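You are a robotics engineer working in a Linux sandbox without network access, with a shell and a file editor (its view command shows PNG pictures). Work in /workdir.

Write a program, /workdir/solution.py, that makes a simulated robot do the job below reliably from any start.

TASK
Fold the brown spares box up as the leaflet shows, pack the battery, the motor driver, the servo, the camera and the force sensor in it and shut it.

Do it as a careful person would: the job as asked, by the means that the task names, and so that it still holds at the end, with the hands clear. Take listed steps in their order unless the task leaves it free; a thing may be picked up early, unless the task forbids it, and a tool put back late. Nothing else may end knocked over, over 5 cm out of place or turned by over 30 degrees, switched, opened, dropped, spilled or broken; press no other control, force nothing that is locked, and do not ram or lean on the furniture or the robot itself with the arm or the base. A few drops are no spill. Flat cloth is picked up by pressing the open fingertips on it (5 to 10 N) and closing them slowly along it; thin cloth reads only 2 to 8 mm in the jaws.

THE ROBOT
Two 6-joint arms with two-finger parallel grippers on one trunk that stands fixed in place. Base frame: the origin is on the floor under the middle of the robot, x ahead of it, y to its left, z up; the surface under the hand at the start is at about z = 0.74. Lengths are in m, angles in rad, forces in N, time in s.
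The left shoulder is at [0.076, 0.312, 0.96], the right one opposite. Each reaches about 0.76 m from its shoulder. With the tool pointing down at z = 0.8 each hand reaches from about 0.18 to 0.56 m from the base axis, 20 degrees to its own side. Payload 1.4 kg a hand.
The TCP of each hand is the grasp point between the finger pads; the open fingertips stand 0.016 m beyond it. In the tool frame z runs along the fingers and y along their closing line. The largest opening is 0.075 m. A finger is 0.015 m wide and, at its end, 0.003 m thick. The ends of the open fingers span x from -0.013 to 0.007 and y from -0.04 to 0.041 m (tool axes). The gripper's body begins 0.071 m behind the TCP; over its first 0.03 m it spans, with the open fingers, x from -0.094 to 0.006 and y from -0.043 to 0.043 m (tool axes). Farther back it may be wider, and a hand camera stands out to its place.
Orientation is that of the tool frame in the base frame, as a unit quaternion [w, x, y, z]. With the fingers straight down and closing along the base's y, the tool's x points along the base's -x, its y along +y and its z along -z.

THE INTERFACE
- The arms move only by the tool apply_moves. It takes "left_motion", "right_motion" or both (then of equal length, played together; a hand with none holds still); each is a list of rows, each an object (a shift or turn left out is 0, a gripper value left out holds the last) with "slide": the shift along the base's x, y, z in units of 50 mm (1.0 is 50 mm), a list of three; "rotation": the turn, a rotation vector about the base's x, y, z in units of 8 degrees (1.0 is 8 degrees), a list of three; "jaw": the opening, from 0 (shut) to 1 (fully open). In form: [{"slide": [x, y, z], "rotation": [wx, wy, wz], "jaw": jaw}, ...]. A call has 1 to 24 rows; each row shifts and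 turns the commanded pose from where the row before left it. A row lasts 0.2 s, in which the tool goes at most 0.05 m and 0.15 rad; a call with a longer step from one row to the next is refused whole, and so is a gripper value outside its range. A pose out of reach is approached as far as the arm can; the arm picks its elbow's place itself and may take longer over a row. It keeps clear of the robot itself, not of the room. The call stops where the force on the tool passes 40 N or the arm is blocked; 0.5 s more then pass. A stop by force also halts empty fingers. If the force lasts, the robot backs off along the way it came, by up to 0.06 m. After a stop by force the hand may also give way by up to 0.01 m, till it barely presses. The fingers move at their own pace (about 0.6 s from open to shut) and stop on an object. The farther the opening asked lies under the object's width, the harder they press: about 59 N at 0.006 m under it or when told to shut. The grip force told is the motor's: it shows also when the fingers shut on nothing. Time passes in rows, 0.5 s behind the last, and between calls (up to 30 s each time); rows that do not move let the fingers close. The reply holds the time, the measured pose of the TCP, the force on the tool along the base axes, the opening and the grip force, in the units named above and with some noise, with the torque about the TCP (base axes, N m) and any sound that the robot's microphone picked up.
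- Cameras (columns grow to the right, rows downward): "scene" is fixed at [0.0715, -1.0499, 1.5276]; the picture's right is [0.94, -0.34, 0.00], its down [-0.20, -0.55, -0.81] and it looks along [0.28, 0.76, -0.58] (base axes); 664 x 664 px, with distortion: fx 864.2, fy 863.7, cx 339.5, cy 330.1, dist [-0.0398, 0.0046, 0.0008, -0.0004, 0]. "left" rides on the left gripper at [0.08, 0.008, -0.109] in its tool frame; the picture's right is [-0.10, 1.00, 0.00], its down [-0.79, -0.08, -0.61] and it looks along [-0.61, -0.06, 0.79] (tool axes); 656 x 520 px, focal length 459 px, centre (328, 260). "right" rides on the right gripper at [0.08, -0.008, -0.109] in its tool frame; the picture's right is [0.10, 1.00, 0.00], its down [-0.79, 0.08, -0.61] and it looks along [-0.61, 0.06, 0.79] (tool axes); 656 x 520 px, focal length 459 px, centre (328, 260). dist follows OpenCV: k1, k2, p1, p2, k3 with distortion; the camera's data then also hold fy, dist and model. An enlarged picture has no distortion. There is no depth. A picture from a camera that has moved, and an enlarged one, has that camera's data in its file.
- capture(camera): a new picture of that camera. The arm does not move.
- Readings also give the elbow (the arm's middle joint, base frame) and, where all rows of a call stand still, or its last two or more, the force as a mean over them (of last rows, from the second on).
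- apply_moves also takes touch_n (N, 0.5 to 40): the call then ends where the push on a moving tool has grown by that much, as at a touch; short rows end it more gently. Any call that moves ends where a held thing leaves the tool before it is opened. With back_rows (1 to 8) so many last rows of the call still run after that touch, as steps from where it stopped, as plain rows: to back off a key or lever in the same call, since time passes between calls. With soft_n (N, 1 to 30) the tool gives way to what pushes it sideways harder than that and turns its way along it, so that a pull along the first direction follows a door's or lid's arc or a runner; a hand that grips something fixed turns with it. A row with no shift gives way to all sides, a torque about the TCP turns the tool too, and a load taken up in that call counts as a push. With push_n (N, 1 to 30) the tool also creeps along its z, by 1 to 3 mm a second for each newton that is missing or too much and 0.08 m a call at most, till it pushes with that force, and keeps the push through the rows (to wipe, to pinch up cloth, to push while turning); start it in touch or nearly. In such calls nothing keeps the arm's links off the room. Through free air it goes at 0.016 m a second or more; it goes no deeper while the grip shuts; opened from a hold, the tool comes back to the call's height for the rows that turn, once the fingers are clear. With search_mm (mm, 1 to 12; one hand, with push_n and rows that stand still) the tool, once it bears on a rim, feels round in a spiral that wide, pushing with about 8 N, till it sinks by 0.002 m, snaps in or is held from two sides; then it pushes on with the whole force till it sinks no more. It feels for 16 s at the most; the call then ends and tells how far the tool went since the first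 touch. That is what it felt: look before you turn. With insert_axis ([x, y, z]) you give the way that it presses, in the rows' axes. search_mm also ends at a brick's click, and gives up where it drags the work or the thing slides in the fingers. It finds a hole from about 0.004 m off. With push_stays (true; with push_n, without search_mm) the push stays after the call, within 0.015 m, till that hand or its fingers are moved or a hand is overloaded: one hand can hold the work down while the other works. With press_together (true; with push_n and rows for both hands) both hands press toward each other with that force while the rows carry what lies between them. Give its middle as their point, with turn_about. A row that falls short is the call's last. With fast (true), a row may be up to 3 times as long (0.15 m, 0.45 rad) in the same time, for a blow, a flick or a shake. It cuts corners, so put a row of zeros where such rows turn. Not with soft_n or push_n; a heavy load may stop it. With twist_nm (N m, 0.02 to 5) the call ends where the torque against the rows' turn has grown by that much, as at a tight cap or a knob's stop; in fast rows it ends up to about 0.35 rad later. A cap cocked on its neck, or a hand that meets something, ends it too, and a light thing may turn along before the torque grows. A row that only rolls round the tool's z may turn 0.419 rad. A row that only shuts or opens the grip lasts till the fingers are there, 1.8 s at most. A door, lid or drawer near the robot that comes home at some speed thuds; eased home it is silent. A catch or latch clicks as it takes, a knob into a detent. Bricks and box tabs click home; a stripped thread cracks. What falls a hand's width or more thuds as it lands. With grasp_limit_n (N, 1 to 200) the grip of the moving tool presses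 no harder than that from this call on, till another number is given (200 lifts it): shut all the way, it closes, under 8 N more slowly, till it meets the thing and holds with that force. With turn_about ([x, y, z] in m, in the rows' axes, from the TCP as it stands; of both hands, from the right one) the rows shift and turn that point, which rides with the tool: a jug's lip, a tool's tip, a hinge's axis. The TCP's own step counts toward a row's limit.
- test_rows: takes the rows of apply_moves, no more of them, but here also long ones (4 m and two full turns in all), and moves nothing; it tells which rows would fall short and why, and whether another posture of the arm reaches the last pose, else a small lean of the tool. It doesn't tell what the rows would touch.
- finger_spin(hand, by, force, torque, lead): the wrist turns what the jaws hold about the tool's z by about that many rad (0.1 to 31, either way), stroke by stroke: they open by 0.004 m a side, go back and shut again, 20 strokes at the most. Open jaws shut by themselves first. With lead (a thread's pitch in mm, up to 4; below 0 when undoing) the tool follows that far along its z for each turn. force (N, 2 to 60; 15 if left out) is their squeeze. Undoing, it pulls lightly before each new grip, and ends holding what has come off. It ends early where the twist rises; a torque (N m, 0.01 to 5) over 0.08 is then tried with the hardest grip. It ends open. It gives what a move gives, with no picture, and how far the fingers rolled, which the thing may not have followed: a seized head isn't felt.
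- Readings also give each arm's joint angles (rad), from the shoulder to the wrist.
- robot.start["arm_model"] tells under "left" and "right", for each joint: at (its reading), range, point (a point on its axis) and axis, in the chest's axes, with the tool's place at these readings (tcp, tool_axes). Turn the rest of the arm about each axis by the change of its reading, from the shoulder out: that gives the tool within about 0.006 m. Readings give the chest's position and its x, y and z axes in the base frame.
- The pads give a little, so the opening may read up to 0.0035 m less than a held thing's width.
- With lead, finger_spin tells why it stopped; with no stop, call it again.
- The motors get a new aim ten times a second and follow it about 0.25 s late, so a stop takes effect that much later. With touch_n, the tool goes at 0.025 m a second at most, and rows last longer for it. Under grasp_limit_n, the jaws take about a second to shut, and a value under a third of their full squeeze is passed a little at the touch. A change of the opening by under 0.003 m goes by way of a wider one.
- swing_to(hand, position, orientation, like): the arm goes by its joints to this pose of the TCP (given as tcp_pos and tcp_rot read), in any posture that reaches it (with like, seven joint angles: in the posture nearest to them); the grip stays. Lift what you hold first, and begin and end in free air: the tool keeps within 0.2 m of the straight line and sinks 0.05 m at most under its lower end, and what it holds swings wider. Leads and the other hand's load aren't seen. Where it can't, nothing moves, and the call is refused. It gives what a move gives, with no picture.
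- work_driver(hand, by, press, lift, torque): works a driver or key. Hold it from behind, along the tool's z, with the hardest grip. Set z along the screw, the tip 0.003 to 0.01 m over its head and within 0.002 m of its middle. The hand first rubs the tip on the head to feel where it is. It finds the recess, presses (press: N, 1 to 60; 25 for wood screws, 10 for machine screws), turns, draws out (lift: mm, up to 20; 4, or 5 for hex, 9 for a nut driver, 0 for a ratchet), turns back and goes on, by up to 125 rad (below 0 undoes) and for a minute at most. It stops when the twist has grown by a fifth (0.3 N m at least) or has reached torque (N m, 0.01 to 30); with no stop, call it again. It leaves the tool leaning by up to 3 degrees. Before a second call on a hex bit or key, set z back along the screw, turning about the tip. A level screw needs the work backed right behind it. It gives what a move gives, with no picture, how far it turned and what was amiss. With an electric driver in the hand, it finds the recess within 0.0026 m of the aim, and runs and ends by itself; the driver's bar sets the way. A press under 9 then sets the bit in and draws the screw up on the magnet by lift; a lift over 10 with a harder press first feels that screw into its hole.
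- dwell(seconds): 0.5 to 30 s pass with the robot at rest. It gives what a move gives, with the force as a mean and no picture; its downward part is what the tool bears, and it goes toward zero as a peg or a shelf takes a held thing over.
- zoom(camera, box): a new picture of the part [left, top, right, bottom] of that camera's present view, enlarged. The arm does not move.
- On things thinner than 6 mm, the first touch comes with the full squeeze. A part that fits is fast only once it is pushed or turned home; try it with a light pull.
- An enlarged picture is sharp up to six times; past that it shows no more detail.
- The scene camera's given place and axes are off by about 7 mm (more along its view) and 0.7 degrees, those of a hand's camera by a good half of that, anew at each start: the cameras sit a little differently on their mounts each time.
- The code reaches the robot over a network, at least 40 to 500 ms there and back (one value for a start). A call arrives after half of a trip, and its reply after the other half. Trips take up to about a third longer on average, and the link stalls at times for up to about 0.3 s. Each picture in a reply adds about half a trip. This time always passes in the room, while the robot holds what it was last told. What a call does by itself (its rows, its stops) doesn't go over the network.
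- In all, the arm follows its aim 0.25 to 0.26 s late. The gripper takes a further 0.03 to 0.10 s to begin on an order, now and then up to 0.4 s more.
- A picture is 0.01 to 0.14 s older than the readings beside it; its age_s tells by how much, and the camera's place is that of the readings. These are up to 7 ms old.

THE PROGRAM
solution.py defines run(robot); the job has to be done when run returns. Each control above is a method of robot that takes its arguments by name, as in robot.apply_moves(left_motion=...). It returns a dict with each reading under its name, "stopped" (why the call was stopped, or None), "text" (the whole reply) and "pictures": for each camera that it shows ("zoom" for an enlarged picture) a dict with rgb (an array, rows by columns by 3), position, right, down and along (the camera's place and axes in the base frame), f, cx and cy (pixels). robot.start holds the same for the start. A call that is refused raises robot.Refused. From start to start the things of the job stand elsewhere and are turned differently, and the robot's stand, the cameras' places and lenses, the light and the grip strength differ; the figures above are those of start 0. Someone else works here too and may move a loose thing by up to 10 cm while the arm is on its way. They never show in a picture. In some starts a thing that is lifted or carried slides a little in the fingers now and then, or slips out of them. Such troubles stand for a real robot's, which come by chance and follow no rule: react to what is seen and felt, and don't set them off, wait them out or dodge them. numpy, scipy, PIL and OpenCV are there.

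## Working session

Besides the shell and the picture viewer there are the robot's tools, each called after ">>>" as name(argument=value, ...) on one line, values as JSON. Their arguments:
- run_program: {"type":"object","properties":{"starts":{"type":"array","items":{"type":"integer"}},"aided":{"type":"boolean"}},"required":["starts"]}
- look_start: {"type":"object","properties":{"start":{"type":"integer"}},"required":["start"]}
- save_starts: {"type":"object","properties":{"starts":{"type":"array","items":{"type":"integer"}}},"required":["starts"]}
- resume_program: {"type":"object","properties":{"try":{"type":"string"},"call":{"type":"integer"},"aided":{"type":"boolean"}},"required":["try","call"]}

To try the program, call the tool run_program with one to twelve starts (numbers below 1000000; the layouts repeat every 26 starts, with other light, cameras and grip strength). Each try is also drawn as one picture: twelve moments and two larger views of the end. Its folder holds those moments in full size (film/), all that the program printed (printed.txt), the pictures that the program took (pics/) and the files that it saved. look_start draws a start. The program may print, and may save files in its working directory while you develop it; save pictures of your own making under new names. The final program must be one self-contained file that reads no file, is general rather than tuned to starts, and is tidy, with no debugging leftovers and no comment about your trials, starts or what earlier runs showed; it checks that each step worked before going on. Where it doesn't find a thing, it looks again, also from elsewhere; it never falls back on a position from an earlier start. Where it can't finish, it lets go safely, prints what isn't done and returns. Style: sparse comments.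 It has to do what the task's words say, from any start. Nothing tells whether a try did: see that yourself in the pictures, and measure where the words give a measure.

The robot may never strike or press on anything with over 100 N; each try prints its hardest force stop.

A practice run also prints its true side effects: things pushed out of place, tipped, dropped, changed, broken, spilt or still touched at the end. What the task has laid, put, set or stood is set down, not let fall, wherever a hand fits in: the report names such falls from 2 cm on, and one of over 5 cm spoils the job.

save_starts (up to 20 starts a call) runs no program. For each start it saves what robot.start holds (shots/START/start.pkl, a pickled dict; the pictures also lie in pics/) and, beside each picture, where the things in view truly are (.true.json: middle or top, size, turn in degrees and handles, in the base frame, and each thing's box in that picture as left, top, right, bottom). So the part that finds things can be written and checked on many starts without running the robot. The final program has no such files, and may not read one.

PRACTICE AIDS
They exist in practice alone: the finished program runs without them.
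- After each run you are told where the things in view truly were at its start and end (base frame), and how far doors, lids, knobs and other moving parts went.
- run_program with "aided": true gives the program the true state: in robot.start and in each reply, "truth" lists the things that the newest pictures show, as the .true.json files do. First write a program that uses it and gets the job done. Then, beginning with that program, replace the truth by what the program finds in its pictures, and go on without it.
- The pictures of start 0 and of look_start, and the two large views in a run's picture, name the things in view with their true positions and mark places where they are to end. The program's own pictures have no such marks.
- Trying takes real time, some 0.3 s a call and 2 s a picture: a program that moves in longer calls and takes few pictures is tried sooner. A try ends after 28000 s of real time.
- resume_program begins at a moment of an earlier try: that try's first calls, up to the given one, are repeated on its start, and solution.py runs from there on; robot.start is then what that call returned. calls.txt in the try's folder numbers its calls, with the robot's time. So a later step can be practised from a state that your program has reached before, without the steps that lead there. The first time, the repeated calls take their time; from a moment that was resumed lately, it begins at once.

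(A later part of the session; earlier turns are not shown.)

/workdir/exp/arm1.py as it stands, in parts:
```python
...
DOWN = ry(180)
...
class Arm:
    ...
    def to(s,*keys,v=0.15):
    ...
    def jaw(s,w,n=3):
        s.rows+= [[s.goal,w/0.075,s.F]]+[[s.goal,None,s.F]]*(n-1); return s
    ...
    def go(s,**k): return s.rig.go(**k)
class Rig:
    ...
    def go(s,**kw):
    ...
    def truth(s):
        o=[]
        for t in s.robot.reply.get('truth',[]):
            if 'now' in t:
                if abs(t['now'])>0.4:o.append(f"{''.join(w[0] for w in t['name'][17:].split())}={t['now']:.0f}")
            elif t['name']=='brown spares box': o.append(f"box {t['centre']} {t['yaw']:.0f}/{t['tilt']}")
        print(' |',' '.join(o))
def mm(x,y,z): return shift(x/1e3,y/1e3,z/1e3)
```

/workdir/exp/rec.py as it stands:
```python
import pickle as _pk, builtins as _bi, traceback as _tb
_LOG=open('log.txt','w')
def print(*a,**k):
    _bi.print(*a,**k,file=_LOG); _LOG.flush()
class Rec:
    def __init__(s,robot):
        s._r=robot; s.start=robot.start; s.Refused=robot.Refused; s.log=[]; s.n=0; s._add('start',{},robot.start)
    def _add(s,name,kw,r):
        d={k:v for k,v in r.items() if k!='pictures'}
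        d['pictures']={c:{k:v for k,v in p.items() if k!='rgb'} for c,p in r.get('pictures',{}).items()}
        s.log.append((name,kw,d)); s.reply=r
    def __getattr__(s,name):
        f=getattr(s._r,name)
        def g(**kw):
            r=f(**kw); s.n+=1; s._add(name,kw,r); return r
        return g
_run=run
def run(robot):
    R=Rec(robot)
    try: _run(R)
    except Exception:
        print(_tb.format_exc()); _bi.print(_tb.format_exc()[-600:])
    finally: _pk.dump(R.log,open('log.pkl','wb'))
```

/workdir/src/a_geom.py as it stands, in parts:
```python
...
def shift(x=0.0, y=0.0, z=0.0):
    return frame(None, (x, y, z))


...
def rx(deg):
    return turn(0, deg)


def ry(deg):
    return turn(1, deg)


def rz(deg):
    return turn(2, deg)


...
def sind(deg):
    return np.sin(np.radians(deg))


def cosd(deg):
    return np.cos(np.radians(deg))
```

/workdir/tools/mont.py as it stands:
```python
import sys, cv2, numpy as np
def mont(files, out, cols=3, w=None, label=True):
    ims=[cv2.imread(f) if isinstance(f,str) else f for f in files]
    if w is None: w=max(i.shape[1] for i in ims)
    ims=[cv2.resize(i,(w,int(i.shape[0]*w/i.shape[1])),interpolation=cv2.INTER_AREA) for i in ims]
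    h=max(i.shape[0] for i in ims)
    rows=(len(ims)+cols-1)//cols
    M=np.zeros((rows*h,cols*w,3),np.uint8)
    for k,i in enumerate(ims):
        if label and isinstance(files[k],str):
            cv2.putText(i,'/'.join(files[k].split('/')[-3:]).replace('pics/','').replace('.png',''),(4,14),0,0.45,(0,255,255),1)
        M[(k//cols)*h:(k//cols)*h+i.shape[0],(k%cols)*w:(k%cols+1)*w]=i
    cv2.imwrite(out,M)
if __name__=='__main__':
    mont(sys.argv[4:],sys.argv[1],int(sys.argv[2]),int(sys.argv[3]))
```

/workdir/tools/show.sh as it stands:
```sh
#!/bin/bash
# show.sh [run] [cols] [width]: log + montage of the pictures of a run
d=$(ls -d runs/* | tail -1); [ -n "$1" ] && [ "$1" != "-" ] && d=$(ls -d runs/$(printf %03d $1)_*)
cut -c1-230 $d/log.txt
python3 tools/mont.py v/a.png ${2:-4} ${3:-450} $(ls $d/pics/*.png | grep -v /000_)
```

```bash
cd /workdir; cat > exp/e4.py <<'EOF'
def run(robot):
    g=Rig(robot);L,R=g.left,g.right
    B=g.B=shift(0.4286,-0.003,0.74)@rz(3.65); Rb=B[:3,:3]
    OL=rx(-30)@DOWN
    def ang(n): return [t['now'] for t in robot.reply['truth'] if t['name'].endswith(n)][0]
    L.jaw(0,1).to(B@mm(30,60,40)@OL); R.to(B@mm(-150,-100,120)@rz(90)@DOWN); g.go()
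    L.to(B@mm(30,60,3)@OL,v=0.05).to((B@mm(30,60,2)@OL,(0,0,-22)),v=0.1).go()
    for tilt,w,f,v,yaw in [(0,0,10,0.04,90),(0,0,10,0.1,90),(6,0.075,6,0.04,90),(6,0.075,10,0.04,90),(20,0.075,6,0.04,90),(20,0.075,10,0.04,90),(0,0,10,0.04,0),(-8,0,10,0.04,90)]:
        c=[t['centre'] for t in robot.reply['truth'] if t['name']=='brown spares box'][0]; B[:2,3]=c[:2]
        print('== tilt',tilt,'w',w,'f',f,v,yaw)
        OR=ry(-tilt)@rz(yaw)@DOWN@shift(y=-w/2)
        def arc(a,r,f): return (B@mm(-91.5-r*cosd(a)-1,-20,0.5+r*sind(a))@OR,Rb@[f*cosd(a),0,-f*sind(a)])
        R.jaw(w,1).to(B@mm(-145,-20,30)@OR).to(B@mm(-145,-20,5)@OR,v=0.05).to((arc(0,52,0)[0],(0,0,-1)),v=0.04)
        R.to((arc(0,48,0)[0],Rb@[f/2,0,-1]),v=0.02).to((arc(0,48,0)[0],Rb@[f,0,-4])).go()
        R.to(arc(10,48,f),arc(25,48,f),v=v).go()
        if ang('left side')>3:
            robot.dwell(seconds=1); g.truth()
            robot.zoom(camera='right',box=[130,100,330,300] if w==0 else [340,100,540,300])
        R.to(arc(25,60,0),v=0.04).go()
        if ang('left side')>1.5:
            O=rz(90)@DOWN
            R.jaw(0,1).to(B@mm(-150,-20,60)@O,B@mm(-130,-20,40)@O).to(B@mm(-130,-20,0)@O,v=0.05).to(B@mm(-130,-20,30)@O).go()
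EOF
cat src/a_geom.py exp/arm1.py exp/e4.py exp/rec.py > solution.py
```

```text
(no output)
```

>>> run_program(starts=[7], aided=true)

```text
start 7: the program ran to its end; ended at 72 s after 35 calls; force stops 0; side effects: spares is still touched; picture: runs/009_start7/film.png
truly, at the start (base frame, m): brown spares box middle [0.429, -0.003, 0.741], turned 4.0 degrees; battery middle [0.605, 0.455, 0.749], turned 95.0 degrees; brown spares box inside top [0.428, -0.001, 0.743], turned 4.0 degrees; motor driver middle [0.534, 0.351, 0.749], turned -92.0 degrees; servo middle [0.293, -0.195, 0.75], turned -96.0 degrees; camera middle [0.519, -0.249, 0.75], turned -110.0 degrees; force sensor middle [0.336, 0.433, 0.749], turned -4.0 degrees; brown spares box left lid wing middle [0.309, 0.209, 0.741], turned to 0.0 degrees (shut 90.0, open 0.0); brown spares box lid middle [0.415, 0.213, 0.741], turned to 0.0 degrees (shut 90.0, open 0.0); brown spares box left back ear middle [0.306, 0.099, 0.741], turned to 0.0 degrees (shut 90.0, open 0.0); brown spares box lid flap middle [0.408, 0.313, 0.741], turned to 0.0 degrees (shut 90.0, open 0.0); brown spares box back wall middle [0.421, 0.107, 0.741], turned to -0.0 degrees (shut 90.0, open 0.0); brown spares box right lid wing middle [0.52, 0.223, 0.741], turned to 0.0 degrees (shut 90.0, open 0.0); brown spares box left side middle [0.313, -0.011, 0.741], turned to 0.0 degrees (shut 90.0, open 0.0); brown spares box right back ear middle [0.537, 0.114, 0.741], turned to 0.0 degrees (shut 90.0, open 0.0); top tool chest drawer middle [0.611, -0.7, 0.872], slid to 0.0 (shut 0.0, open 0.375)
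truly, at the end (base frame, m): brown spares box middle [0.431, -0.006, 0.741], turned 5.0 degrees; battery middle [0.605, 0.455, 0.749], turned 95.0 degrees; brown spares box inside top [0.431, -0.004, 0.743], turned 5.0 degrees; motor driver middle [0.534, 0.351, 0.749], turned -92.0 degrees; servo middle [0.293, -0.195, 0.75], turned -96.0 degrees; camera middle [0.519, -0.249, 0.75], turned -110.0 degrees; force sensor middle [0.336, 0.433, 0.749], turned -4.0 degrees; brown spares box left side middle [0.316, -0.017, 0.742], turned to 1.4 degrees (shut 90.0, open 0.0); brown spares box back wall middle [0.421, 0.104, 0.741], turned to 0.2 degrees (shut 90.0, open 0.0); brown spares box right back ear middle [0.536, 0.114, 0.742], turned to 0.2 degrees (shut 90.0, open 0.0); brown spares box left front ear middle [0.326, -0.129, 0.742], turned to 0.0 degrees (shut 90.0, open 0.0); brown spares box right side middle [0.546, 0.005, 0.742], turned to 0.2 degrees (shut 90.0, open 0.0); brown spares box left back ear middle [0.306, 0.093, 0.742], turned to 0.2 degrees (shut 90.0, open 0.0); brown spares box lid middle [0.411, 0.209, 0.742], turned to -0.2 degrees (shut 90.0, open 0.0); brown spares box right lid wing middle [0.516, 0.222, 0.742], turned to 0.0 degrees (shut 90.0, open 0.0); brown spares box front wall middle [0.441, -0.116, 0.742], turned to 0.1 degrees (shut 90.0, open 0.0)
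truly, parts that move: brown spares box left lid wing turns from 90 (shut) to 0 (open) degrees: 0 at the start, 0 to 0 on the way, 0 at the end; brown spares box lid turns from 90 (shut) to 0 (open) degrees: 0 at the start, -0.2 to 0 on the way, -0.2 at the end; brown spares box left back ear turns from 90 (shut) to 0 (open) degrees: 0 at the start, 0 to 0.2 on the way, 0.2 at the end; brown spares box lid flap turns from 90 (shut) to 0 (open) degrees: 0 at the start, 0 to 0 on the way, 0 at the end; brown spares box back wall turns from 90 (shut) to 0 (open) degrees: -0 at the start, -0 to 0.2 on the way, 0.2 at the end; brown spares box right lid wing turns from 90 (shut) to 0 (open) degrees: 0 at the start, 0 to 0 on the way, 0 at the end; brown spares box left side turns from 90 (shut) to 0 (open) degrees: 0 at the start, 0 to 15.7 on the way, 1.4 at the end; brown spares box right back ear turns from 90 (shut) to 0 (open) degrees: 0 at the start, 0 to 0.2 on the way, 0.2 at the end
```

```bash
cd /workdir; tools/show.sh
```

```text
#1 l goal [30. 60. 40.] at [32.4 62.  40.1] F[-4.3, 1.2, 1.1] w0.0#1 r goal [-150. -100.  120.] at [-152.2 -101.8  118.7] F[-1.6, -1.9, 1.5] w74.9 | box [0.429, -0.003, 0.741] 4/0
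#2 l goal [30. 60.  2.] at [24.4 65.  -5.3] F[2.6, 3.7, 23.4] w0.0 | box [0.429, -0.003, 0.741] 4/0
== tilt 0 w 0 f 10 0.04 90
#3 r goal [-140.  -20.    0.] at [-136.3  -17.6    2.8] F[-10.4, -6.1, 2.1] w0.1 | box [0.429, -0.003, 0.741] 4/0
#4 r goal [-136.  -20.   21.] at [-110.2  -11.3   21. ] F[0.3, 0.5, -0.6] w0.1 | box [0.429, -0.004, 0.741] 4/0
#5 r goal [-147.  -20.   26.] at [-145.   -18.6   25.6] F[3.0, 2.1, -1.0] w0.1 | box [0.429, -0.004, 0.741] 4/0
== tilt 0 w 0 f 10 0.1 90
#6 r goal [-141.  -20.    0.] at [-135.2  -19.4    2.6] F[-8.2, -2.2, 3.8] w0.1 | box [0.429, -0.004, 0.741] 4/0
#7 r goal [-136.  -20.   21.] at [-110.2  -11.8   20.5] F[1.0, 2.5, -1.8] w0.1 | box [0.43, -0.004, 0.741] 4/0
#8 r goal [-147.  -20.   26.] at [-146.5  -20.2   25.2] F[0.3, -2.1, -0.2] w0.1 | box [0.43, -0.004, 0.741] 4/0
== tilt 6 w 0.075 f 6 0.04 90
#9 r goal [-103.  -20.    4.] at [-97.6 -17.7   7.4] F[-1.2, 3.7, 6.1] w74.5 | box [0.43, -0.004, 0.741] 4/0
#10 r goal [-99. -20.  25.] at [-83.6 -15.8  25. ] F[-1.4, -1.9, -0.2] w74.4 | box [0.43, -0.004, 0.741] 4/0 ls=1
#11 r goal [-110.  -20.   30.] at [-108.9  -22.    28. ] F[2.8, 2.3, -1.9] w74.4 | box [0.43, -0.004, 0.741] 4/0 ls=1
== tilt 6 w 0.075 f 10 0.04 90
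#12 r goal [-103.  -20.    4.] at [-96.6 -19.    7.4] F[-5.6, -0.1, 5.3] w75.0 | box [0.43, -0.004, 0.741] 4/0 ls=1
#13 r goal [-99. -20.  25.] at [-93.5 -20.7  20.7] F[-5.6, -1.1, -5.5] w75.0 | box [0.43, -0.005, 0.741] 5/0 ls=16
 | box [0.431, -0.005, 0.741] 5/0 ls=16
#16 r goal [-110.  -20.   30.] at [-109.2  -22.2   29.2] F[3.0, 3.6, -2.9] w74.3 | box [0.431, -0.005, 0.741] 5/0 ls=1
== tilt 20 w 0.075 f 6 0.04 90
#17 r goal [-105.  -20.   13.] at [-108.2  -21.2   15.4] F[-7.3, 0.0, 13.6] w74.8 | box [0.431, -0.005, 0.741] 5/0 ls=1
#18 r goal [-101.  -20.   34.] at [-91.  -16.1  35.7] F[0.0, -0.1, -1.9] w74.4 | box [0.431, -0.005, 0.741] 5/0 ls=2
#19 r goal [-112.  -20.   39.] at [-110.5  -22.    37.4] F[-0.2, -1.8, -1.0] w74.4 | box [0.431, -0.005, 0.741] 5/0 ls=2
== tilt 20 w 0.075 f 10 0.04 90
#20 r goal [-105.  -20.   13.] at [-99.5 -19.5  17.1] F[-6.3, -2.4, 6.0] w74.7 | box [0.431, -0.005, 0.741] 5/0 ls=1
#21 r goal [-101.  -20.   34.] at [-83.3 -13.7  37.9] F[-0.7, -0.2, -1.5] w74.5 | box [0.431, -0.005, 0.741] 5/0 ls=2
#22 r goal [-112.  -20.   39.] at [-109.4  -19.4   37.9] F[2.4, 2.7, -0.7] w74.5 | box [0.431, -0.005, 0.741] 5/0 ls=2
#23 r goal [-130.  -20.   30.] at [-129.3  -21.4   28.6] F[0.4, 0.7, -2.6] w0.0 | box [0.431, -0.005, 0.741] 5/0 ls=1
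== tilt 0 w 0 f 10 0.04 0
#25 r goal [-140.  -20.    0.] at [-140.   -20.2    2.9] F[-10.6, -2.8, 0.5] w0.0 | box [0.431, -0.006, 0.741] 5/0 ls=0
#26 r goal [-136.  -20.   21.] at [-104.7  -10.3   19. ] F[0.1, 0.4, -1.2] w0.0 | box [0.431, -0.006, 0.741] 5/0 ls=3
#27 r goal [-147.  -20.   26.] at [-145.1  -19.9   24.7] F[2.0, 1.5, -0.9] w0.0 | box [0.431, -0.006, 0.741] 5/0 ls=3
#29 r goal [-130.  -20.   30.] at [-131.1  -21.1   28.4] F[1.0, 1.6, -2.4] w0.0 | box [0.431, -0.006, 0.741] 5/0 ls=1
== tilt -8 w 0 f 10 0.04 90
#30 r goal [-140.  -20.    0.] at [-135.8  -19.7    2.7] F[-6.0, 1.1, 5.0] w0.0 | box [0.431, -0.006, 0.741] 5/0 ls=1
#31 r goal [-136.  -20.   21.] at [-133.3  -19.5   16.1] F[-7.2, -1.8, -3.8] w0.0 | box [0.431, -0.006, 0.741] 5/0 ls=16
 | box [0.431, -0.006, 0.741] 5/0 ls=16
#34 r goal [-147.  -20.   26.] at [-148.9  -18.5   26.1] F[2.7, 3.0, -2.1] w0.0 | box [0.431, -0.006, 0.741] 5/0 ls=2
#35 r goal [-130.  -20.   30.] at [-132.3  -19.1   27. ] F[-0.1, 0.8, -1.8] w0.0 | box [0.431, -0.006, 0.741] 5/0 ls=1
```

```bash
cd /workdir; cat > exp/e4.py <<'EOF'
def run(robot):
    g=Rig(robot);L,R=g.left,g.right
    B=g.B=shift(0.4286,-0.003,0.74)@rz(3.65); Rb=B[:3,:3]
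    OL=rx(-30)@DOWN
    def ang(n): return [t['now'] for t in robot.reply['truth'] if t['name'].endswith(n)][0]
    L.jaw(0,1).to(B@mm(30,60,40)@OL); R.to(B@mm(-150,-100,120)@rz(90)@DOWN); g.go()
    L.to(B@mm(30,60,3)@OL,v=0.05).to((B@mm(30,60,2)@OL,(0,0,-25)),v=0.1).go()
    Y=-10
    for tilt,w,f,v,yaw in [(-8,0,12,0.04,90)]*3:
        OR=ry(-tilt)@rz(yaw)@DOWN@shift(y=-w/2)
        def arc(a,r,f,t=0): return (B@mm(-91.5-r*cosd(a)-1,Y,0.5+r*sind(a))@OR,Rb@[f*cosd(a)+t*sind(a),0,-f*sind(a)+t*cosd(a)])
        R.jaw(w,1).to(B@mm(-145,Y,30)@OR).to(B@mm(-145,Y,5)@OR,v=0.05).to((arc(0,52,0)[0],(0,0,-1)),v=0.04)
        R.to((arc(0,48,0)[0],Rb@[f/2,0,-1]),v=0.02).to((arc(0,48,0)[0],Rb@[f,0,-5])).go()
        R.to(arc(10,48,f),arc(25,48,f),v=v).go()
        if ang('left side')>8: break
    for a in (35,45,55): R.to(arc(a,48,f*(70-a)/45),v=v).go()
    robot.capture(camera='right')
    OR=rz(90)@DOWN
    R.to(arc(60,38,0),v=0.04).go()
    R.to(arc(30,50,0),arc(20,62,0),v=0.04).go()
    for top in (90,120,150,175):
        a=ang('left side')
        print('==',top,a)
        if a<10: break
        R.to(arc(a-12,60,0),arc(a-12,45,0),v=0.04)
        R.to(*[arc(b,36,0) for b in np.arange(a,top+1,10)],arc(top,36,0),v=0.04).go()
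        robot.capture(camera='right')
        R.to(*[arc(b,38,0) for b in np.arange(top,50,-10)],arc(35,65,0),v=0.05).go()
        robot.dwell(seconds=3); g.truth()
        robot.dwell(seconds=20); g.truth()
EOF
cat src/a_geom.py exp/arm1.py exp/e4.py exp/rec.py > solution.py
```

```text
(no output)
```

>>> run_program(starts=[7], aided=true)

```text
start 7: the program ran to its end; ended at 17 s after 10 calls; force stops 0; side effects: spares is still touched; picture: runs/010_start7/film.png
truly, at the start (base frame, m): brown spares box middle [0.429, -0.003, 0.741], turned 4.0 degrees; battery middle [0.605, 0.455, 0.749], turned 95.0 degrees; brown spares box inside top [0.428, -0.001, 0.743], turned 4.0 degrees; motor driver middle [0.534, 0.351, 0.749], turned -92.0 degrees; servo middle [0.293, -0.195, 0.75], turned -96.0 degrees; camera middle [0.519, -0.249, 0.75], turned -110.0 degrees; force sensor middle [0.336, 0.433, 0.749], turned -4.0 degrees; brown spares box left lid wing middle [0.309, 0.209, 0.741], turned to 0.0 degrees (shut 90.0, open 0.0); brown spares box lid middle [0.415, 0.213, 0.741], turned to 0.0 degrees (shut 90.0, open 0.0); brown spares box left back ear middle [0.306, 0.099, 0.741], turned to 0.0 degrees (shut 90.0, open 0.0); brown spares box lid flap middle [0.408, 0.313, 0.741], turned to 0.0 degrees (shut 90.0, open 0.0); brown spares box back wall middle [0.421, 0.107, 0.741], turned to -0.0 degrees (shut 90.0, open 0.0); brown spares box right lid wing middle [0.52, 0.223, 0.741], turned to 0.0 degrees (shut 90.0, open 0.0); brown spares box left side middle [0.313, -0.011, 0.741], turned to 0.0 degrees (shut 90.0, open 0.0); brown spares box right back ear middle [0.537, 0.114, 0.741], turned to 0.0 degrees (shut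 90.0, open 0.0); top tool chest drawer middle [0.611, -0.7, 0.872], slid to 0.0 (shut 0.0, open 0.375)
truly, at the end (base frame, m): brown spares box middle [0.429, -0.004, 0.741], turned 4.0 degrees; battery middle [0.605, 0.455, 0.749], turned 95.0 degrees; brown spares box inside top [0.429, -0.002, 0.743], turned 4.0 degrees; motor driver middle [0.534, 0.351, 0.749], turned -92.0 degrees; servo middle [0.293, -0.195, 0.75], turned -96.0 degrees; camera middle [0.519, -0.249, 0.75], turned -110.0 degrees; force sensor middle [0.336, 0.433, 0.749], turned -4.0 degrees; brown spares box back wall middle [0.421, 0.107, 0.742], turned to 0.2 degrees (shut 90.0, open 0.0); brown spares box left side middle [0.314, -0.012, 0.742], turned to 0.1 degrees (shut 90.0, open 0.0); brown spares box right back ear middle [0.536, 0.114, 0.742], turned to 0.2 degrees (shut 90.0, open 0.0); brown spares box left front ear middle [0.322, -0.124, 0.742], turned to -0.0 degrees (shut 90.0, open 0.0); brown spares box right side middle [0.545, 0.004, 0.742], turned to 0.1 degrees (shut 90.0, open 0.0); brown spares box left back ear middle [0.306, 0.098, 0.742], turned to 0.3 degrees (shut 90.0, open 0.0); brown spares box lid middle [0.414, 0.212, 0.742], turned to -0.2 degrees (shut 90.0, open 0.0); brown spares box right lid wing middle [0.519, 0.223, 0.742], turned to 0.0 degrees (shut 90.0, open 0.0); brown spares box front wall middle [0.437, -0.114, 0.742], turned to 0.0 degrees (shut 90.0, open 0.0)
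truly, parts that move: brown spares box left lid wing turns from 90 (shut) to 0 (open) degrees: 0 at the start, 0 to 0 on the way, 0 at the end; brown spares box lid turns from 90 (shut) to 0 (open) degrees: 0 at the start, -0.2 to 0 on the way, -0.2 at the end; brown spares box left back ear turns from 90 (shut) to 0 (open) degrees: 0 at the start, 0 to 0.3 on the way, 0.3 at the end; brown spares box lid flap turns from 90 (shut) to 0 (open) degrees: 0 at the start, 0 to 0 on the way, 0 at the end; brown spares box back wall turns from 90 (shut) to 0 (open) degrees: -0 at the start, -0 to 0.2 on the way, 0.2 at the end; brown spares box right lid wing turns from 90 (shut) to 0 (open) degrees: 0 at the start, 0 to 0 on the way, 0 at the end; brown spares box left side turns from 90 (shut) to 0 (open) degrees: 0 at the start, 0 to 14.8 on the way, 0.1 at the end; brown spares box right back ear turns from 90 (shut) to 0 (open) degrees: 0 at the start, 0 to 0.2 on the way, 0.2 at the end
```

```bash
cd /workdir; tools/show.sh
```

```text
#1 l goal [30. 60. 40.] at [32.7 62.2 40.3] F[-4.2, 1.3, 1.1] w0.0#1 r goal [-150. -100.  120.] at [-152.3 -101.8  118.8] F[-2.2, -2.6, 0.6] w74.9 | box [0.429, -0.003, 0.741] 4/0
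#2 l goal [30. 60.  2.] at [23.3 66.1 -6.3] F[2.4, 6.1, 27.2] w0.0 | box [0.429, -0.003, 0.741] 4/0
#3 r goal [-140.  -10.    0.] at [-135.7   -8.3    3.2] F[-7.5, 1.7, 4.5] w0.0 | box [0.429, -0.003, 0.741] 4/0
#4 r goal [-136.  -10.   21.] at [-132.5   -9.5   16.4] F[-8.1, -2.3, -5.3] w0.0 | box [0.429, -0.004, 0.741] 4/0 ls=15
#5 r goal [-132.  -10.   28.] at [-107.4   -0.6   24. ] F[2.4, 2.0, -1.1] w0.0 | box [0.429, -0.004, 0.741] 4/0
#6 r goal [-126.  -10.   34.] at [-109.1   -3.4   31.6] F[-1.3, -0.1, -2.1] w0.0 | box [0.429, -0.004, 0.741] 4/0
#7 r goal [-120.  -10.   40.] at [-111.7   -6.8   37.8] F[-3.1, -1.6, 0.1] w0.0 | box [0.429, -0.004, 0.741] 4/0
#9 r goal [-111.  -10.   33.] at [-113.1  -10.3   33.4] F[-1.0, -2.2, 0.1] w0.0 | box [0.429, -0.004, 0.741] 4/0
#10 r goal [-151.  -10.   22.] at [-150.3  -11.3   22.1] F[1.9, 2.6, -0.7] w0.0 | box [0.429, -0.004, 0.741] 4/0
== 90 0.1
```

```bash
cd /workdir; tools/show.sh 9 2 600 >/dev/null
```

```text
(no output)
```

View /workdir/v/a.png

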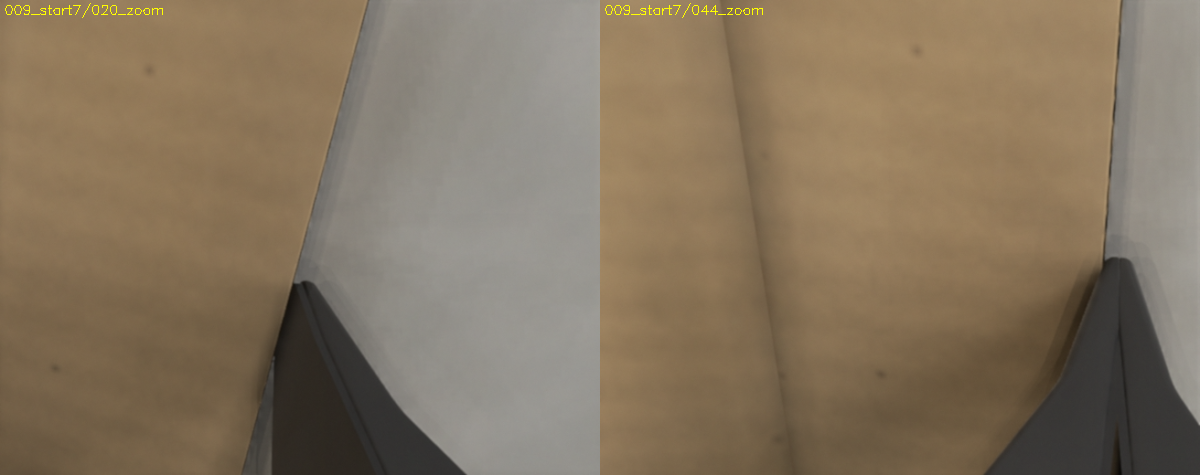

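```bash
cd /workdir; cat > exp/e4.py <<'EOF'
def run(robot):
    g=Rig(robot);L,R=g.left,g.right
    B=g.B=shift(0.4286,-0.003,0.74)@rz(3.65); Rb=B[:3,:3]
    OL=rx(-30)@DOWN
    def ang(n): return [t['now'] for t in robot.reply['truth'] if t['name'].endswith(n)][0]
    H=B@mm(50,30,3)@OL
    L.jaw(0,1).to(mm(0,0,40)@H); R.to(B@mm(-120,-100,120)@rz(90)@DOWN); g.go()
    L.to(H,v=0.05).to((H,(0,0,-25)),v=0.1).go()
    Y=0
    for tilt,w,f,v,yaw in [(6,0.075,18,0.04,90)]*3:
        OR=ry(-tilt)@rz(yaw)@DOWN@shift(y=-w/2)
        def arc(a,r,f,t=0): return (B@mm(-91.5-r*cosd(a),Y,0.5+r*sind(a))@OR,Rb@[f*cosd(a)+t*sind(a),0,-f*sind(a)+t*cosd(a)])
        R.jaw(w,1).to(B@mm(-143,Y,30)@OR).to(B@mm(-143,Y,5)@OR,v=0.05).to((arc(0,51,0)[0],(0,0,-1)),v=0.04)
        R.to((arc(0,48,0)[0],Rb@[5,0,-1]),v=0.02).go()
        L.to((H,(-6,0,-25)))
        R.to((arc(0,48,0)[0],Rb@[f,0,-6])).go()
        for a in (5,10,15,20,25): R.to(arc(a,48,f),v=v).go()
        if ang('left side')>8: break
    for a in (30,35,40,45,50,55,60): R.to(arc(a,48,f*min(1,(80-a)/40)),v=v).go()
    robot.capture(camera='right')
    L.to((H,(0,0,-20)))
    R.to(arc(60,38,0),v=0.04).go()
    R.to(arc(30,50,0),arc(20,62,0),v=0.04).go()
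    OR=rz(90)@DOWN
    R.to(B@mm(-110,Y,70)@OR).jaw(0).to(B@mm(-155,Y,70)@OR).go()
    for top in (90,120,150,175):
        a=ang('left side')
        print('==',top,a)
        if a<10: break
        R.to(arc(max(a-20,5),60,0),arc(max(a-20,5),45,0),v=0.04)
        R.to(*[arc(b,33,0) for b in np.arange(a,top+1,10)],arc(top,36,0),v=0.04).go()
        robot.capture(camera='right')
        R.to(*[arc(b,38,0) for b in np.arange(top,50,-10)],arc(35,65,0),v=0.05).go()
        robot.dwell(seconds=3); g.truth()
        robot.dwell(seconds=20); g.truth()
EOF
cat src/a_geom.py exp/arm1.py exp/e4.py exp/rec.py > solution.py
```

```text
(no output)
```

>>> run_program(starts=[7], aided=true)

```text
start 7: the program ran to its end; ended at 34 s after 27 calls; force stops 0; side effects: spares is still touched; picture: runs/011_start7/film.png
truly, at the start (base frame, m): brown spares box middle [0.429, -0.003, 0.741], turned 4.0 degrees; battery middle [0.605, 0.455, 0.749], turned 95.0 degrees; brown spares box inside top [0.428, -0.001, 0.743], turned 4.0 degrees; motor driver middle [0.534, 0.351, 0.749], turned -92.0 degrees; servo middle [0.293, -0.195, 0.75], turned -96.0 degrees; camera middle [0.519, -0.249, 0.75], turned -110.0 degrees; force sensor middle [0.336, 0.433, 0.749], turned -4.0 degrees; brown spares box left lid wing middle [0.309, 0.209, 0.741], turned to 0.0 degrees (shut 90.0, open 0.0); brown spares box lid middle [0.415, 0.213, 0.741], turned to 0.0 degrees (shut 90.0, open 0.0); brown spares box left back ear middle [0.306, 0.099, 0.741], turned to 0.0 degrees (shut 90.0, open 0.0); brown spares box lid flap middle [0.408, 0.313, 0.741], turned to 0.0 degrees (shut 90.0, open 0.0); brown spares box back wall middle [0.421, 0.107, 0.741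], turned to -0.0 degrees (shut 90.0, open 0.0); brown spares box right lid wing middle [0.52, 0.223, 0.741], turned to 0.0 degrees (shut 90.0, open 0.0); brown spares box left side middle [0.313, -0.011, 0.741], turned to 0.0 degrees (shut 90.0, open 0.0); brown spares box right back ear middle [0.537, 0.114, 0.741], turned to 0.0 degrees (shut 90.0, open 0.0); top tool chest drawer middle [0.611, -0.7, 0.872], slid to 0.0 (shut 0.0, open 0.375)
truly, at the end (base frame, m): brown spares box middle [0.428, -0.004, 0.741], turned 4.0 degrees; battery middle [0.605, 0.455, 0.749], turned 95.0 degrees; brown spares box inside top [0.428, -0.002, 0.743], turned 4.0 degrees; motor driver middle [0.534, 0.351, 0.749], turned -92.0 degrees; servo middle [0.293, -0.195, 0.75], turned -96.0 degrees; camera middle [0.519, -0.249, 0.75], turned -110.0 degrees; force sensor middle [0.336, 0.433, 0.749], turned -4.0 degrees; brown spares box right side middle [0.543, 0.004, 0.742], turned to 0.1 degrees (shut 90.0, open 0.0); brown spares box back wall middle [0.42, 0.107, 0.741], turned to 0.1 degrees (shut 90.0, open 0.0); brown spares box left side middle [0.312, -0.012, 0.742], turned to 0.0 degrees (shut 90.0, open 0.0); brown spares box right back ear middle [0.536, 0.114, 0.742], turned to 0.1 degrees (shut 90.0, open 0.0); brown spares box left back ear middle [0.305, 0.098, 0.742], turned to 0.1 degrees (shut 90.0, open 0.0); brown spares box left front ear middle [0.32, -0.124, 0.742], turned to -0.0 degrees (shut 90.0, open 0.0); brown spares box front wall middle [0.435, -0.114, 0.742], turned to -0.0 degrees (shut 90.0, open 0.0); brown spares box right front ear middle [0.551, -0.108, 0.742], turned to -0.0 degrees (shut 90.0, open 0.0); brown spares box lid middle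 [0.413, 0.212, 0.742], turned to -0.1 degrees (shut 90.0, open 0.0)
truly, parts that move: brown spares box left lid wing turns from 90 (shut) to 0 (open) degrees: 0 at the start, 0 to 0 on the way, 0 at the end; brown spares box lid turns from 90 (shut) to 0 (open) degrees: 0 at the start, -0.1 to 0 on the way, -0.1 at the end; brown spares box left back ear turns from 90 (shut) to 0 (open) degrees: 0 at the start, 0 to 0.1 on the way, 0.1 at the end; brown spares box lid flap turns from 90 (shut) to 0 (open) degrees: 0 at the start, 0 to 0 on the way, 0 at the end; brown spares box back wall turns from 90 (shut) to 0 (open) degrees: -0 at the start, -0 to 0.1 on the way, 0.1 at the end; brown spares box right lid wing turns from 90 (shut) to 0 (open) degrees: 0 at the start, 0 to 0 on the way, 0 at the end; brown spares box left side turns from 90 (shut) to 0 (open) degrees: 0 at the start, 0 to 13.4 on the way, 0 at the end; brown spares box right back ear turns from 90 (shut) to 0 (open) degrees: 0 at the start, 0 to 0.1 on the way, 0.1 at the end
```

```bash
cd /workdir; tools/show.sh
```

```text
#1 l goal [50. 30. 43.] at [51.5 32.9 41.2] F[3.9, -1.2, -0.6] w0.0#1 r goal [-120. -100.  120.] at [-122.2 -101.5  119. ] F[-1.7, -1.9, 1.1] w74.9 | box [0.429, -0.003, 0.741] 4/0
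#2 l goal [50. 30.  3.] at [43.7 36.6 -6.4] F[3.0, 4.6, 27.7] w0.0 | box [0.429, -0.003, 0.741] 4/0
#3 r goal [-102.   -0.    4.] at [-97.1   1.7   8.2] F[-6.3, -4.1, 2.2] w74.9 | box [0.429, -0.003, 0.741] 4/0
#4 l goal [50. 30.  3.] at [ 39.3  36.6 -10.4] F[4.7, 4.9, 26.7] w0.0#4 r goal [-102.   -0.    4.] at [-94.3   2.5   8.2] F[-11.8, -1.0, 5.5] w74.9 | box [0.429, -0.003, 0.741] 4/0
#5 r goal [-102.   -0.    9.] at [-93.3   2.7  12.2] F[-13.6, 0.0, -4.1] w74.9 | box [0.429, -0.003, 0.741] 4/0 ls=4
#6 r goal [-101.   -0.   13.] at [-93.5   2.6  14.1] F[-7.6, 3.5, -3.7] w74.9 | box [0.429, -0.003, 0.741] 4/0 ls=6
#7 r goal [-101.   -0.   17.] at [-93.1   2.6  16.8] F[-8.4, 3.5, -2.6] w74.9 | box [0.429, -0.003, 0.741] 4/0 ls=9
#8 r goal [-99.  -0.  21.] at [-93.2   2.5  19.2] F[-10.1, -0.9, -2.8] w74.9 | box [0.429, -0.003, 0.741] 4/0 ls=12
#9 r goal [-98.  -0.  25.] at [-64.9   3.4  26.6] F[-0.2, 1.7, -3.8] w74.7 | box [0.428, -0.003, 0.741] 4/0
#10 r goal [-102.   -0.    4.] at [-102.9    0.2    7. ] F[-6.6, -3.9, 5.6] w75.0 | box [0.428, -0.003, 0.741] 4/0
#11 l goal [50. 30.  3.] at [ 38.8  36.5 -10.1] F[5.5, 4.1, 26.5] w0.0#11 r goal [-102.   -0.    4.] at [-95.    0.8   7.9] F[-11.1, 0.3, 5.0] w75.0 | box [0.428, -0.003, 0.741] 4/0
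#12 r goal [-102.   -0.    9.] at [-94.4   0.9  11.5] F[-10.3, 1.2, -1.5] w75.0 | box [0.428, -0.004, 0.741] 4/0 ls=3
#13 r goal [-101.   -0.   13.] at [-94.2   1.2  13.5] F[-11.2, -1.3, -4.0] w75.0 | box [0.428, -0.004, 0.741] 4/0 ls=6
#14 r goal [-101.   -0.   17.] at [-93.8   1.2  16.7] F[-11.8, -0.6, -4.6] w75.0 | box [0.428, -0.004, 0.741] 4/0 ls=9
#15 r goal [-99.  -0.  21.] at [-93.7   0.6  18.7] F[-11.4, -2.3, -3.1] w75.0 | box [0.428, -0.004, 0.741] 4/0 ls=12
#16 r goal [-98.  -0.  25.] at [-93.4   0.8  19.9] F[-10.5, -1.4, -4.3] w75.0 | box [0.428, -0.004, 0.741] 4/0 ls=13
#17 r goal [-96.  -0.  28.] at [-60.1   5.4  30.4] F[-4.2, -4.6, -2.0] w74.9 | box [0.428, -0.004, 0.741] 4/0
#18 r goal [-94.  -0.  32.] at [-56.3   6.6  34.3] F[-3.7, -5.8, -0.3] w75.0 | box [0.428, -0.004, 0.741] 4/0
#19 r goal [-91.  -0.  35.] at [-54.8   7.1  35.2] F[2.5, 1.5, -2.0] w75.0 | box [0.428, -0.004, 0.741] 4/0
#20 r goal [-88.  -0.  38.] at [-57.7   7.4  36.8] F[0.1, -1.7, -0.9] w75.0 | box [0.428, -0.004, 0.741] 4/0
#21 r goal [-85.  -0.  41.] at [-61.1   7.   39.4] F[1.7, 1.6, -0.4] w75.0 | box [0.428, -0.004, 0.741] 4/0
#22 r goal [-82.  -0.  44.] at [-64.9   6.   40.6] F[2.4, 2.8, -0.7] w75.0 | box [0.428, -0.004, 0.741] 4/0
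#23 r goal [-78.  -0.  46.] at [-66.9   4.8  43.1] F[-1.2, -1.0, -0.4] w75.0 | box [0.428, -0.004, 0.741] 4/0
#25 l goal [50. 30.  3.] at [44.5 34.5 -4.2] F[1.4, 5.2, 22.6] w0.0#25 r goal [-73.  -0.  37.] at [-73.   -0.8  39.7] F[-2.8, -3.4, 1.0] w75.0 | box [0.428, -0.004, 0.741] 4/0
#26 r goal [-112.   -0.   26.] at [-113.3   -1.    23.8] F[2.1, 3.4, -0.9] w75.0 | box [0.428, -0.004, 0.741] 4/0
#27 r goal [-155.   -0.   70.] at [-156.3   -2.    69.3] F[2.7, 2.5, -1.2] w0.0 | box [0.428, -0.004, 0.741] 4/0
== 90 0.0
```

```bash
cd /workdir; cat > exp/e4.py <<'EOF'
def run(robot):
    g=Rig(robot);L,R=g.left,g.right
    B=g.B=shift(0.4286,-0.003,0.74)@rz(3.65); Rb=B[:3,:3]
    OL=rx(-15)@DOWN
    def ang(n): return [t['now'] for t in robot.reply['truth'] if t['name'].endswith(n)][0]
    H=B@mm(0,60,3)@OL
    L.jaw(0,1).to(mm(0,0,40)@H); R.to(B@mm(-100,-100,180)@DOWN); g.go()
    robot.capture(camera='right')
    L.to(H,v=0.05).to((H,(0,0,-20)),v=0.1).go()
    X=-112
    for tilt,w,f,v in [(6,0.075,8,0.04)]*3:
        OR=rx(tilt)@DOWN@shift(y=w/2)
        def arc(a,r,f,t=0): return (B@mm(X,-83.3-r*cosd(a),0.5+r*sind(a))@OR,Rb@[0,f*cosd(a)+t*sind(a),-f*sind(a)+t*cosd(a)])
        R.jaw(w,1).to(B@mm(X,-149,30)@OR).to(B@mm(X,-149,5)@OR,v=0.05).to((arc(0,66,0)[0],(0,0,-1)),v=0.04).go()
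        R.to((arc(0,60,0)[0],Rb@[0,f,-2]),v=0.02).go()
        for a in (5,10,15,20,25): R.to(arc(a,60,f),v=v).go()
        if ang('left front ear')>8: break
    for a in (30,40,50,60): R.to(arc(a,60,f*min(1,(80-a)/40)),v=v).go()
    robot.capture(camera='right')
    R.to(arc(60,45,0),v=0.04).go()
    R.to(arc(30,60,0),arc(20,72,0),v=0.04).go()
    OR=DOWN
    R.to(B@mm(X,-110,80)@OR).jaw(0).to(B@mm(X,-155,80)@OR).go()
    for top in (90,120,150,175):
        a=ang('left front ear')
        print('==',top,a)
        if a<10: break
        R.to(arc(max(a-20,5),70,0),arc(max(a-20,5),55,0),v=0.04)
        R.to(*[arc(b,40,0) for b in np.arange(a,top+1,10)],arc(top,45,0),v=0.04).go()
        robot.capture(camera='right')
        R.to(*[arc(b,45,0) for b in np.arange(top,50,-10)],arc(35,75,0),v=0.05).go()
        robot.dwell(seconds=3); g.truth()
        robot.dwell(seconds=30); g.truth()
EOF
cat src/a_geom.py exp/arm1.py exp/e4.py exp/rec.py > solution.py
```

```text
(no output)
```

>>> run_program(starts=[7], aided=true)

```text
start 7: the program ran to its end; ended at 24 s after 18 calls; force stops 0; side effects: spares is still touched; picture: runs/012_start7/film.png
truly, at the start (base frame, m): brown spares box middle [0.429, -0.003, 0.741], turned 4.0 degrees; battery middle [0.605, 0.455, 0.749], turned 95.0 degrees; brown spares box inside top [0.428, -0.001, 0.743], turned 4.0 degrees; motor driver middle [0.534, 0.351, 0.749], turned -92.0 degrees; servo middle [0.293, -0.195, 0.75], turned -96.0 degrees; camera middle [0.519, -0.249, 0.75], turned -110.0 degrees; force sensor middle [0.336, 0.433, 0.749], turned -4.0 degrees; brown spares box left lid wing middle [0.309, 0.209, 0.741], turned to 0.0 degrees (shut 90.0, open 0.0); brown spares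 box lid middle [0.415, 0.213, 0.741], turned to 0.0 degrees (shut 90.0, open 0.0); brown spares box left back ear middle [0.306, 0.099, 0.741], turned to 0.0 degrees (shut 90.0, open 0.0); brown spares box lid flap middle [0.408, 0.313, 0.741], turned to 0.0 degrees (shut 90.0, open 0.0); brown spares box back wall middle [0.421, 0.107, 0.741], turned to -0.0 degrees (shut 90.0, open 0.0); brown spares box right lid wing middle [0.52, 0.223, 0.741], turned to 0.0 degrees (shut 90.0, open 0.0); brown spares box left side middle [0.313, -0.011, 0.741], turned to 0.0 degrees (shut 90.0, open 0.0); brown spares box right back ear middle [0.537, 0.114, 0.741], turned to 0.0 degrees (shut 90.0, open 0.0); top tool chest drawer middle [0.611, -0.7, 0.872], slid to 0.0 (shut 0.0, open 0.375)
truly, at the end (base frame, m): brown spares box middle [0.428, -0.003, 0.741], turned 4.0 degrees; battery middle [0.605, 0.455, 0.749], turned 95.0 degrees; brown spares box inside top [0.428, -0.001, 0.743], turned 4.0 degrees; motor driver middle [0.534, 0.351, 0.749], turned -92.0 degrees; servo middle [0.293, -0.195, 0.75], turned -96.0 degrees; camera middle [0.519, -0.249, 0.75], turned -110.0 degrees; force sensor middle [0.336, 0.433, 0.749], turned -4.0 degrees; brown spares box back wall middle [0.421, 0.108, 0.741], turned to 0.1 degrees (shut 90.0, open 0.0); brown spares box left front ear middle [0.32, -0.122, 0.745], turned to 6.3 degrees (shut 90.0, open 0.0); brown spares box left back ear middle [0.306, 0.1, 0.742], turned to 0.1 degrees (shut 90.0, open 0.0); brown spares box right back ear middle [0.537, 0.114, 0.742], turned to 0.1 degrees (shut 90.0, open 0.0); brown spares box left side middle [0.313, -0.01, 0.741], turned to 0.1 degrees (shut 90.0, open 0.0); brown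 spares box right side middle [0.544, 0.004, 0.742], turned to 0.1 degrees (shut 90.0, open 0.0); brown spares box lid middle [0.415, 0.213, 0.742], turned to -0.1 degrees (shut 90.0, open 0.0); brown spares box inner wall middle [0.438, -0.168, 0.742], turned to -0.0 degrees (shut 90.0, open 0.0); brown spares box wall top middle [0.437, -0.141, 0.742], turned to -0.0 degrees (shut 90.0, open 0.0)
truly, parts that move: brown spares box left lid wing turns from 90 (shut) to 0 (open) degrees: 0 at the start, 0 to 0 on the way, 0 at the end; brown spares box lid turns from 90 (shut) to 0 (open) degrees: 0 at the start, -0.1 to 0 on the way, -0.1 at the end; brown spares box left back ear turns from 90 (shut) to 0 (open) degrees: 0 at the start, 0 to 0.1 on the way, 0.1 at the end; brown spares box lid flap turns from 90 (shut) to 0 (open) degrees: 0 at the start, 0 to 0 on the way, 0 at the end; brown spares box back wall turns from 90 (shut) to 0 (open) degrees: -0 at the start, -0 to 0.1 on the way, 0.1 at the end; brown spares box right lid wing turns from 90 (shut) to 0 (open) degrees: 0 at the start, 0 to 0 on the way, 0 at the end; brown spares box left side turns from 90 (shut) to 0 (open) degrees: 0 at the start, 0 to 0.2 on the way, 0.1 at the end; brown spares box right back ear turns from 90 (shut) to 0 (open) degrees: 0 at the start, 0 to 0.1 on the way, 0.1 at the end
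```

```bash
cd /workdir; tools/show.sh
```

```text
#1 l goal [ 0. 60. 43.] at [ 1.3 62.3 44.8] F[-0.9, 0.5, 1.5] w0.0#1 r goal [-100. -100.  180.] at [-102.3 -102.   178.8] F[-4.2, -3.3, -0.6] w74.9 | box [0.429, -0.003, 0.741] 4/0
#3 l goal [ 0. 60.  3.] at [-3.  65.3 -2.9] F[4.5, 1.4, 20.6] w0.0 | box [0.429, -0.003, 0.741] 4/0
#4 r goal [-112. -112.    4.] at [-112.5 -112.4    5.4] F[-0.1, -0.1, 1.4] w74.9 | box [0.429, -0.003, 0.741] 4/0
#5 r goal [-112. -106.    4.] at [-111.3 -103.3    5.8] F[3.0, -5.3, -1.8] w74.9 | box [0.428, -0.003, 0.741] 4/0
#6 r goal [-112. -106.   10.] at [-111.5 -103.2   10.1] F[3.2, -5.1, -1.0] w74.9 | box [0.428, -0.003, 0.741] 4/0 lfe=4
#7 r goal [-112. -105.   15.] at [-111.2 -102.5   14.3] F[-0.7, -4.3, -1.3] w74.9 | box [0.428, -0.003, 0.741] 4/0 lfe=8
#8 r goal [-112. -104.   20.] at [-111.3 -102.    19.8] F[-0.9, -6.2, 0.4] w74.9 | box [0.428, -0.003, 0.741] 4/0 lfe=14
#9 r goal [-112. -102.   25.] at [-111.2 -100.7   24. ] F[0.5, -4.2, 0.0] w74.9 | box [0.428, -0.003, 0.741] 4/0 lfe=18
#10 r goal [-112. -100.   30.] at [-111.5  -99.3   28.4] F[-0.1, -4.5, -0.7] w74.9 | box [0.428, -0.003, 0.741] 4/0 lfe=22
#11 r goal [-112.  -98.   34.] at [-111.5  -98.2   31.5] F[-1.4, -4.7, 0.0] w74.9 | box [0.428, -0.003, 0.741] 4/0 lfe=25
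#12 r goal [-112.  -92.   43.] at [-106.4  -80.    40.9] F[0.4, -0.2, -2.3] w74.9 | box [0.428, -0.003, 0.741] 4/0 lfe=6
#13 r goal [-112.  -85.   50.] at [-110.   -75.8   46.9] F[0.6, -0.4, -1.7] w74.9 | box [0.428, -0.003, 0.741] 4/0 lfe=6
#14 r goal [-112.  -76.   56.] at [-111.9  -72.2   53.9] F[1.1, -0.4, -1.0] w74.9 | box [0.428, -0.003, 0.741] 4/0 lfe=6
#16 r goal [-112.  -69.   43.] at [-113.3  -69.6   45.6] F[0.8, -1.3, 1.0] w74.9 | box [0.428, -0.003, 0.741] 4/0 lfe=6
#17 r goal [-112. -114.   29.] at [-113.2 -114.3   28.9] F[2.9, 2.3, -0.8] w74.9 | box [0.428, -0.003, 0.741] 4/0 lfe=6
#18 r goal [-112. -155.   80.] at [-114.1 -155.5   80. ] F[1.9, 1.7, -0.7] w0.0 | box [0.428, -0.003, 0.741] 4/0 lfe=6
== 90 6.3
```

```bash
cd /workdir; sed -i 's/\[(6,0.075,8,0.04)\]/[(6,0.075,14,0.04)]/; s/for a in (5,10,15,20,25): R.to/for a in (12,25): R.to/; s/f\*min(1,(80-a)\/40)/f/' exp/e4.py
cat src/a_geom.py exp/arm1.py exp/e4.py exp/rec.py > solution.py
```

```text
(no output)
```

>>> run_program(starts=[7], aided=true)

```text
start 7: the program ran to its end; ended at 22 s after 15 calls; force stops 0; side effects: spares is still touched; picture: runs/013_start7/film.png
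truly, at the start (base frame, m): brown spares box middle [0.429, -0.003, 0.741], turned 4.0 degrees; battery middle [0.605, 0.455, 0.749], turned 95.0 degrees; brown spares box inside top [0.428, -0.001, 0.743], turned 4.0 degrees; motor driver middle [0.534, 0.351, 0.749], turned -92.0 degrees; servo middle [0.293, -0.195, 0.75], turned -96.0 degrees; camera middle [0.519, -0.249, 0.75], turned -110.0 degrees; force sensor middle [0.336, 0.433, 0.749], turned -4.0 degrees; brown spares box left lid wing middle [0.309, 0.209, 0.741], turned to 0.0 degrees (shut 90.0, open 0.0); brown spares box lid middle [0.415, 0.213, 0.741], turned to 0.0 degrees (shut 90.0, open 0.0); brown spares box left back ear middle [0.306, 0.099, 0.741], turned to 0.0 degrees (shut 90.0, open 0.0); brown spares box lid flap middle [0.408, 0.313, 0.741], turned to 0.0 degrees (shut 90.0, open 0.0); brown spares box back wall middle [0.421, 0.107, 0.741], turned to -0.0 degrees (shut 90.0, open 0.0); brown spares box right lid wing middle [0.52, 0.223, 0.741], turned to 0.0 degrees (shut 90.0, open 0.0); brown spares box left side middle [0.313, -0.011, 0.741], turned to 0.0 degrees (shut 90.0, open 0.0); brown spares box right back ear middle [0.537, 0.114, 0.741], turned to 0.0 degrees (shut 90.0, open 0.0); top tool chest drawer middle [0.611, -0.7, 0.872], slid to 0.0 (shut 0.0, open 0.375)
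truly, at the end (base frame, m): brown spares box middle [0.426, -0.001, 0.741], turned 2.0 degrees; battery middle [0.605, 0.455, 0.749], turned 95.0 degrees; brown spares box inside top [0.426, 0.001, 0.743], turned 2.0 degrees; motor driver middle [0.534, 0.351, 0.749], turned -92.0 degrees; servo middle [0.293, -0.195, 0.75], turned -96.0 degrees; camera middle [0.519, -0.249, 0.75], turned -110.0 degrees; force sensor middle [0.336, 0.433, 0.749], turned -4.0 degrees; brown spares box back wall middle [0.422, 0.11, 0.741], turned to 0.1 degrees (shut 90.0, open 0.0); brown spares box left front ear middle [0.315, -0.118, 0.744], turned to 5.5 degrees (shut 90.0, open 0.0); brown spares box left back ear middle [0.306, 0.105, 0.742], turned to 0.1 degrees (shut 90.0, open 0.0); brown spares box right back ear middle [0.537, 0.114, 0.742], turned to 0.1 degrees (shut 90.0, open 0.0); brown spares box left side middle [0.311, -0.006, 0.741], turned to 0.1 degrees (shut 90.0, open 0.0); brown spares box right side middle [0.542, 0.004, 0.742], turned to 0.1 degrees (shut 90.0, open 0.0); brown spares box inner wall middle [0.433, -0.166, 0.742], turned to -0.0 degrees (shut 90.0, open 0.0); brown spares box wall top middle [0.432, -0.139, 0.742], turned to -0.0 degrees (shut 90.0, open 0.0); brown spares box lid middle [0.418, 0.215, 0.742], turned to -0.1 degrees (shut 90.0, open 0.0)
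truly, parts that move: brown spares box left lid wing turns from 90 (shut) to 0 (open) degrees: 0 at the start, 0 to 0 on the way, 0 at the end; brown spares box lid turns from 90 (shut) to 0 (open) degrees: 0 at the start, -0.1 to 0 on the way, -0.1 at the end; brown spares box left back ear turns from 90 (shut) to 0 (open) degrees: 0 at the start, 0 to 0.1 on the way, 0.1 at the end; brown spares box lid flap turns from 90 (shut) to 0 (open) degrees: 0 at the start, 0 to 0 on the way, 0 at the end; brown spares box back wall turns from 90 (shut) to 0 (open) degrees: -0 at the start, -0 to 0.1 on the way, 0.1 at the end; brown spares box right lid wing turns from 90 (shut) to 0 (open) degrees: 0 at the start, 0 to 0 on the way, 0 at the end; brown spares box left side turns from 90 (shut) to 0 (open) degrees: 0 at the start, 0 to 0.2 on the way, 0.1 at the end; brown spares box right back ear turns from 90 (shut) to 0 (open) degrees: 0 at the start, 0 to 0.1 on the way, 0.1 at the end
```

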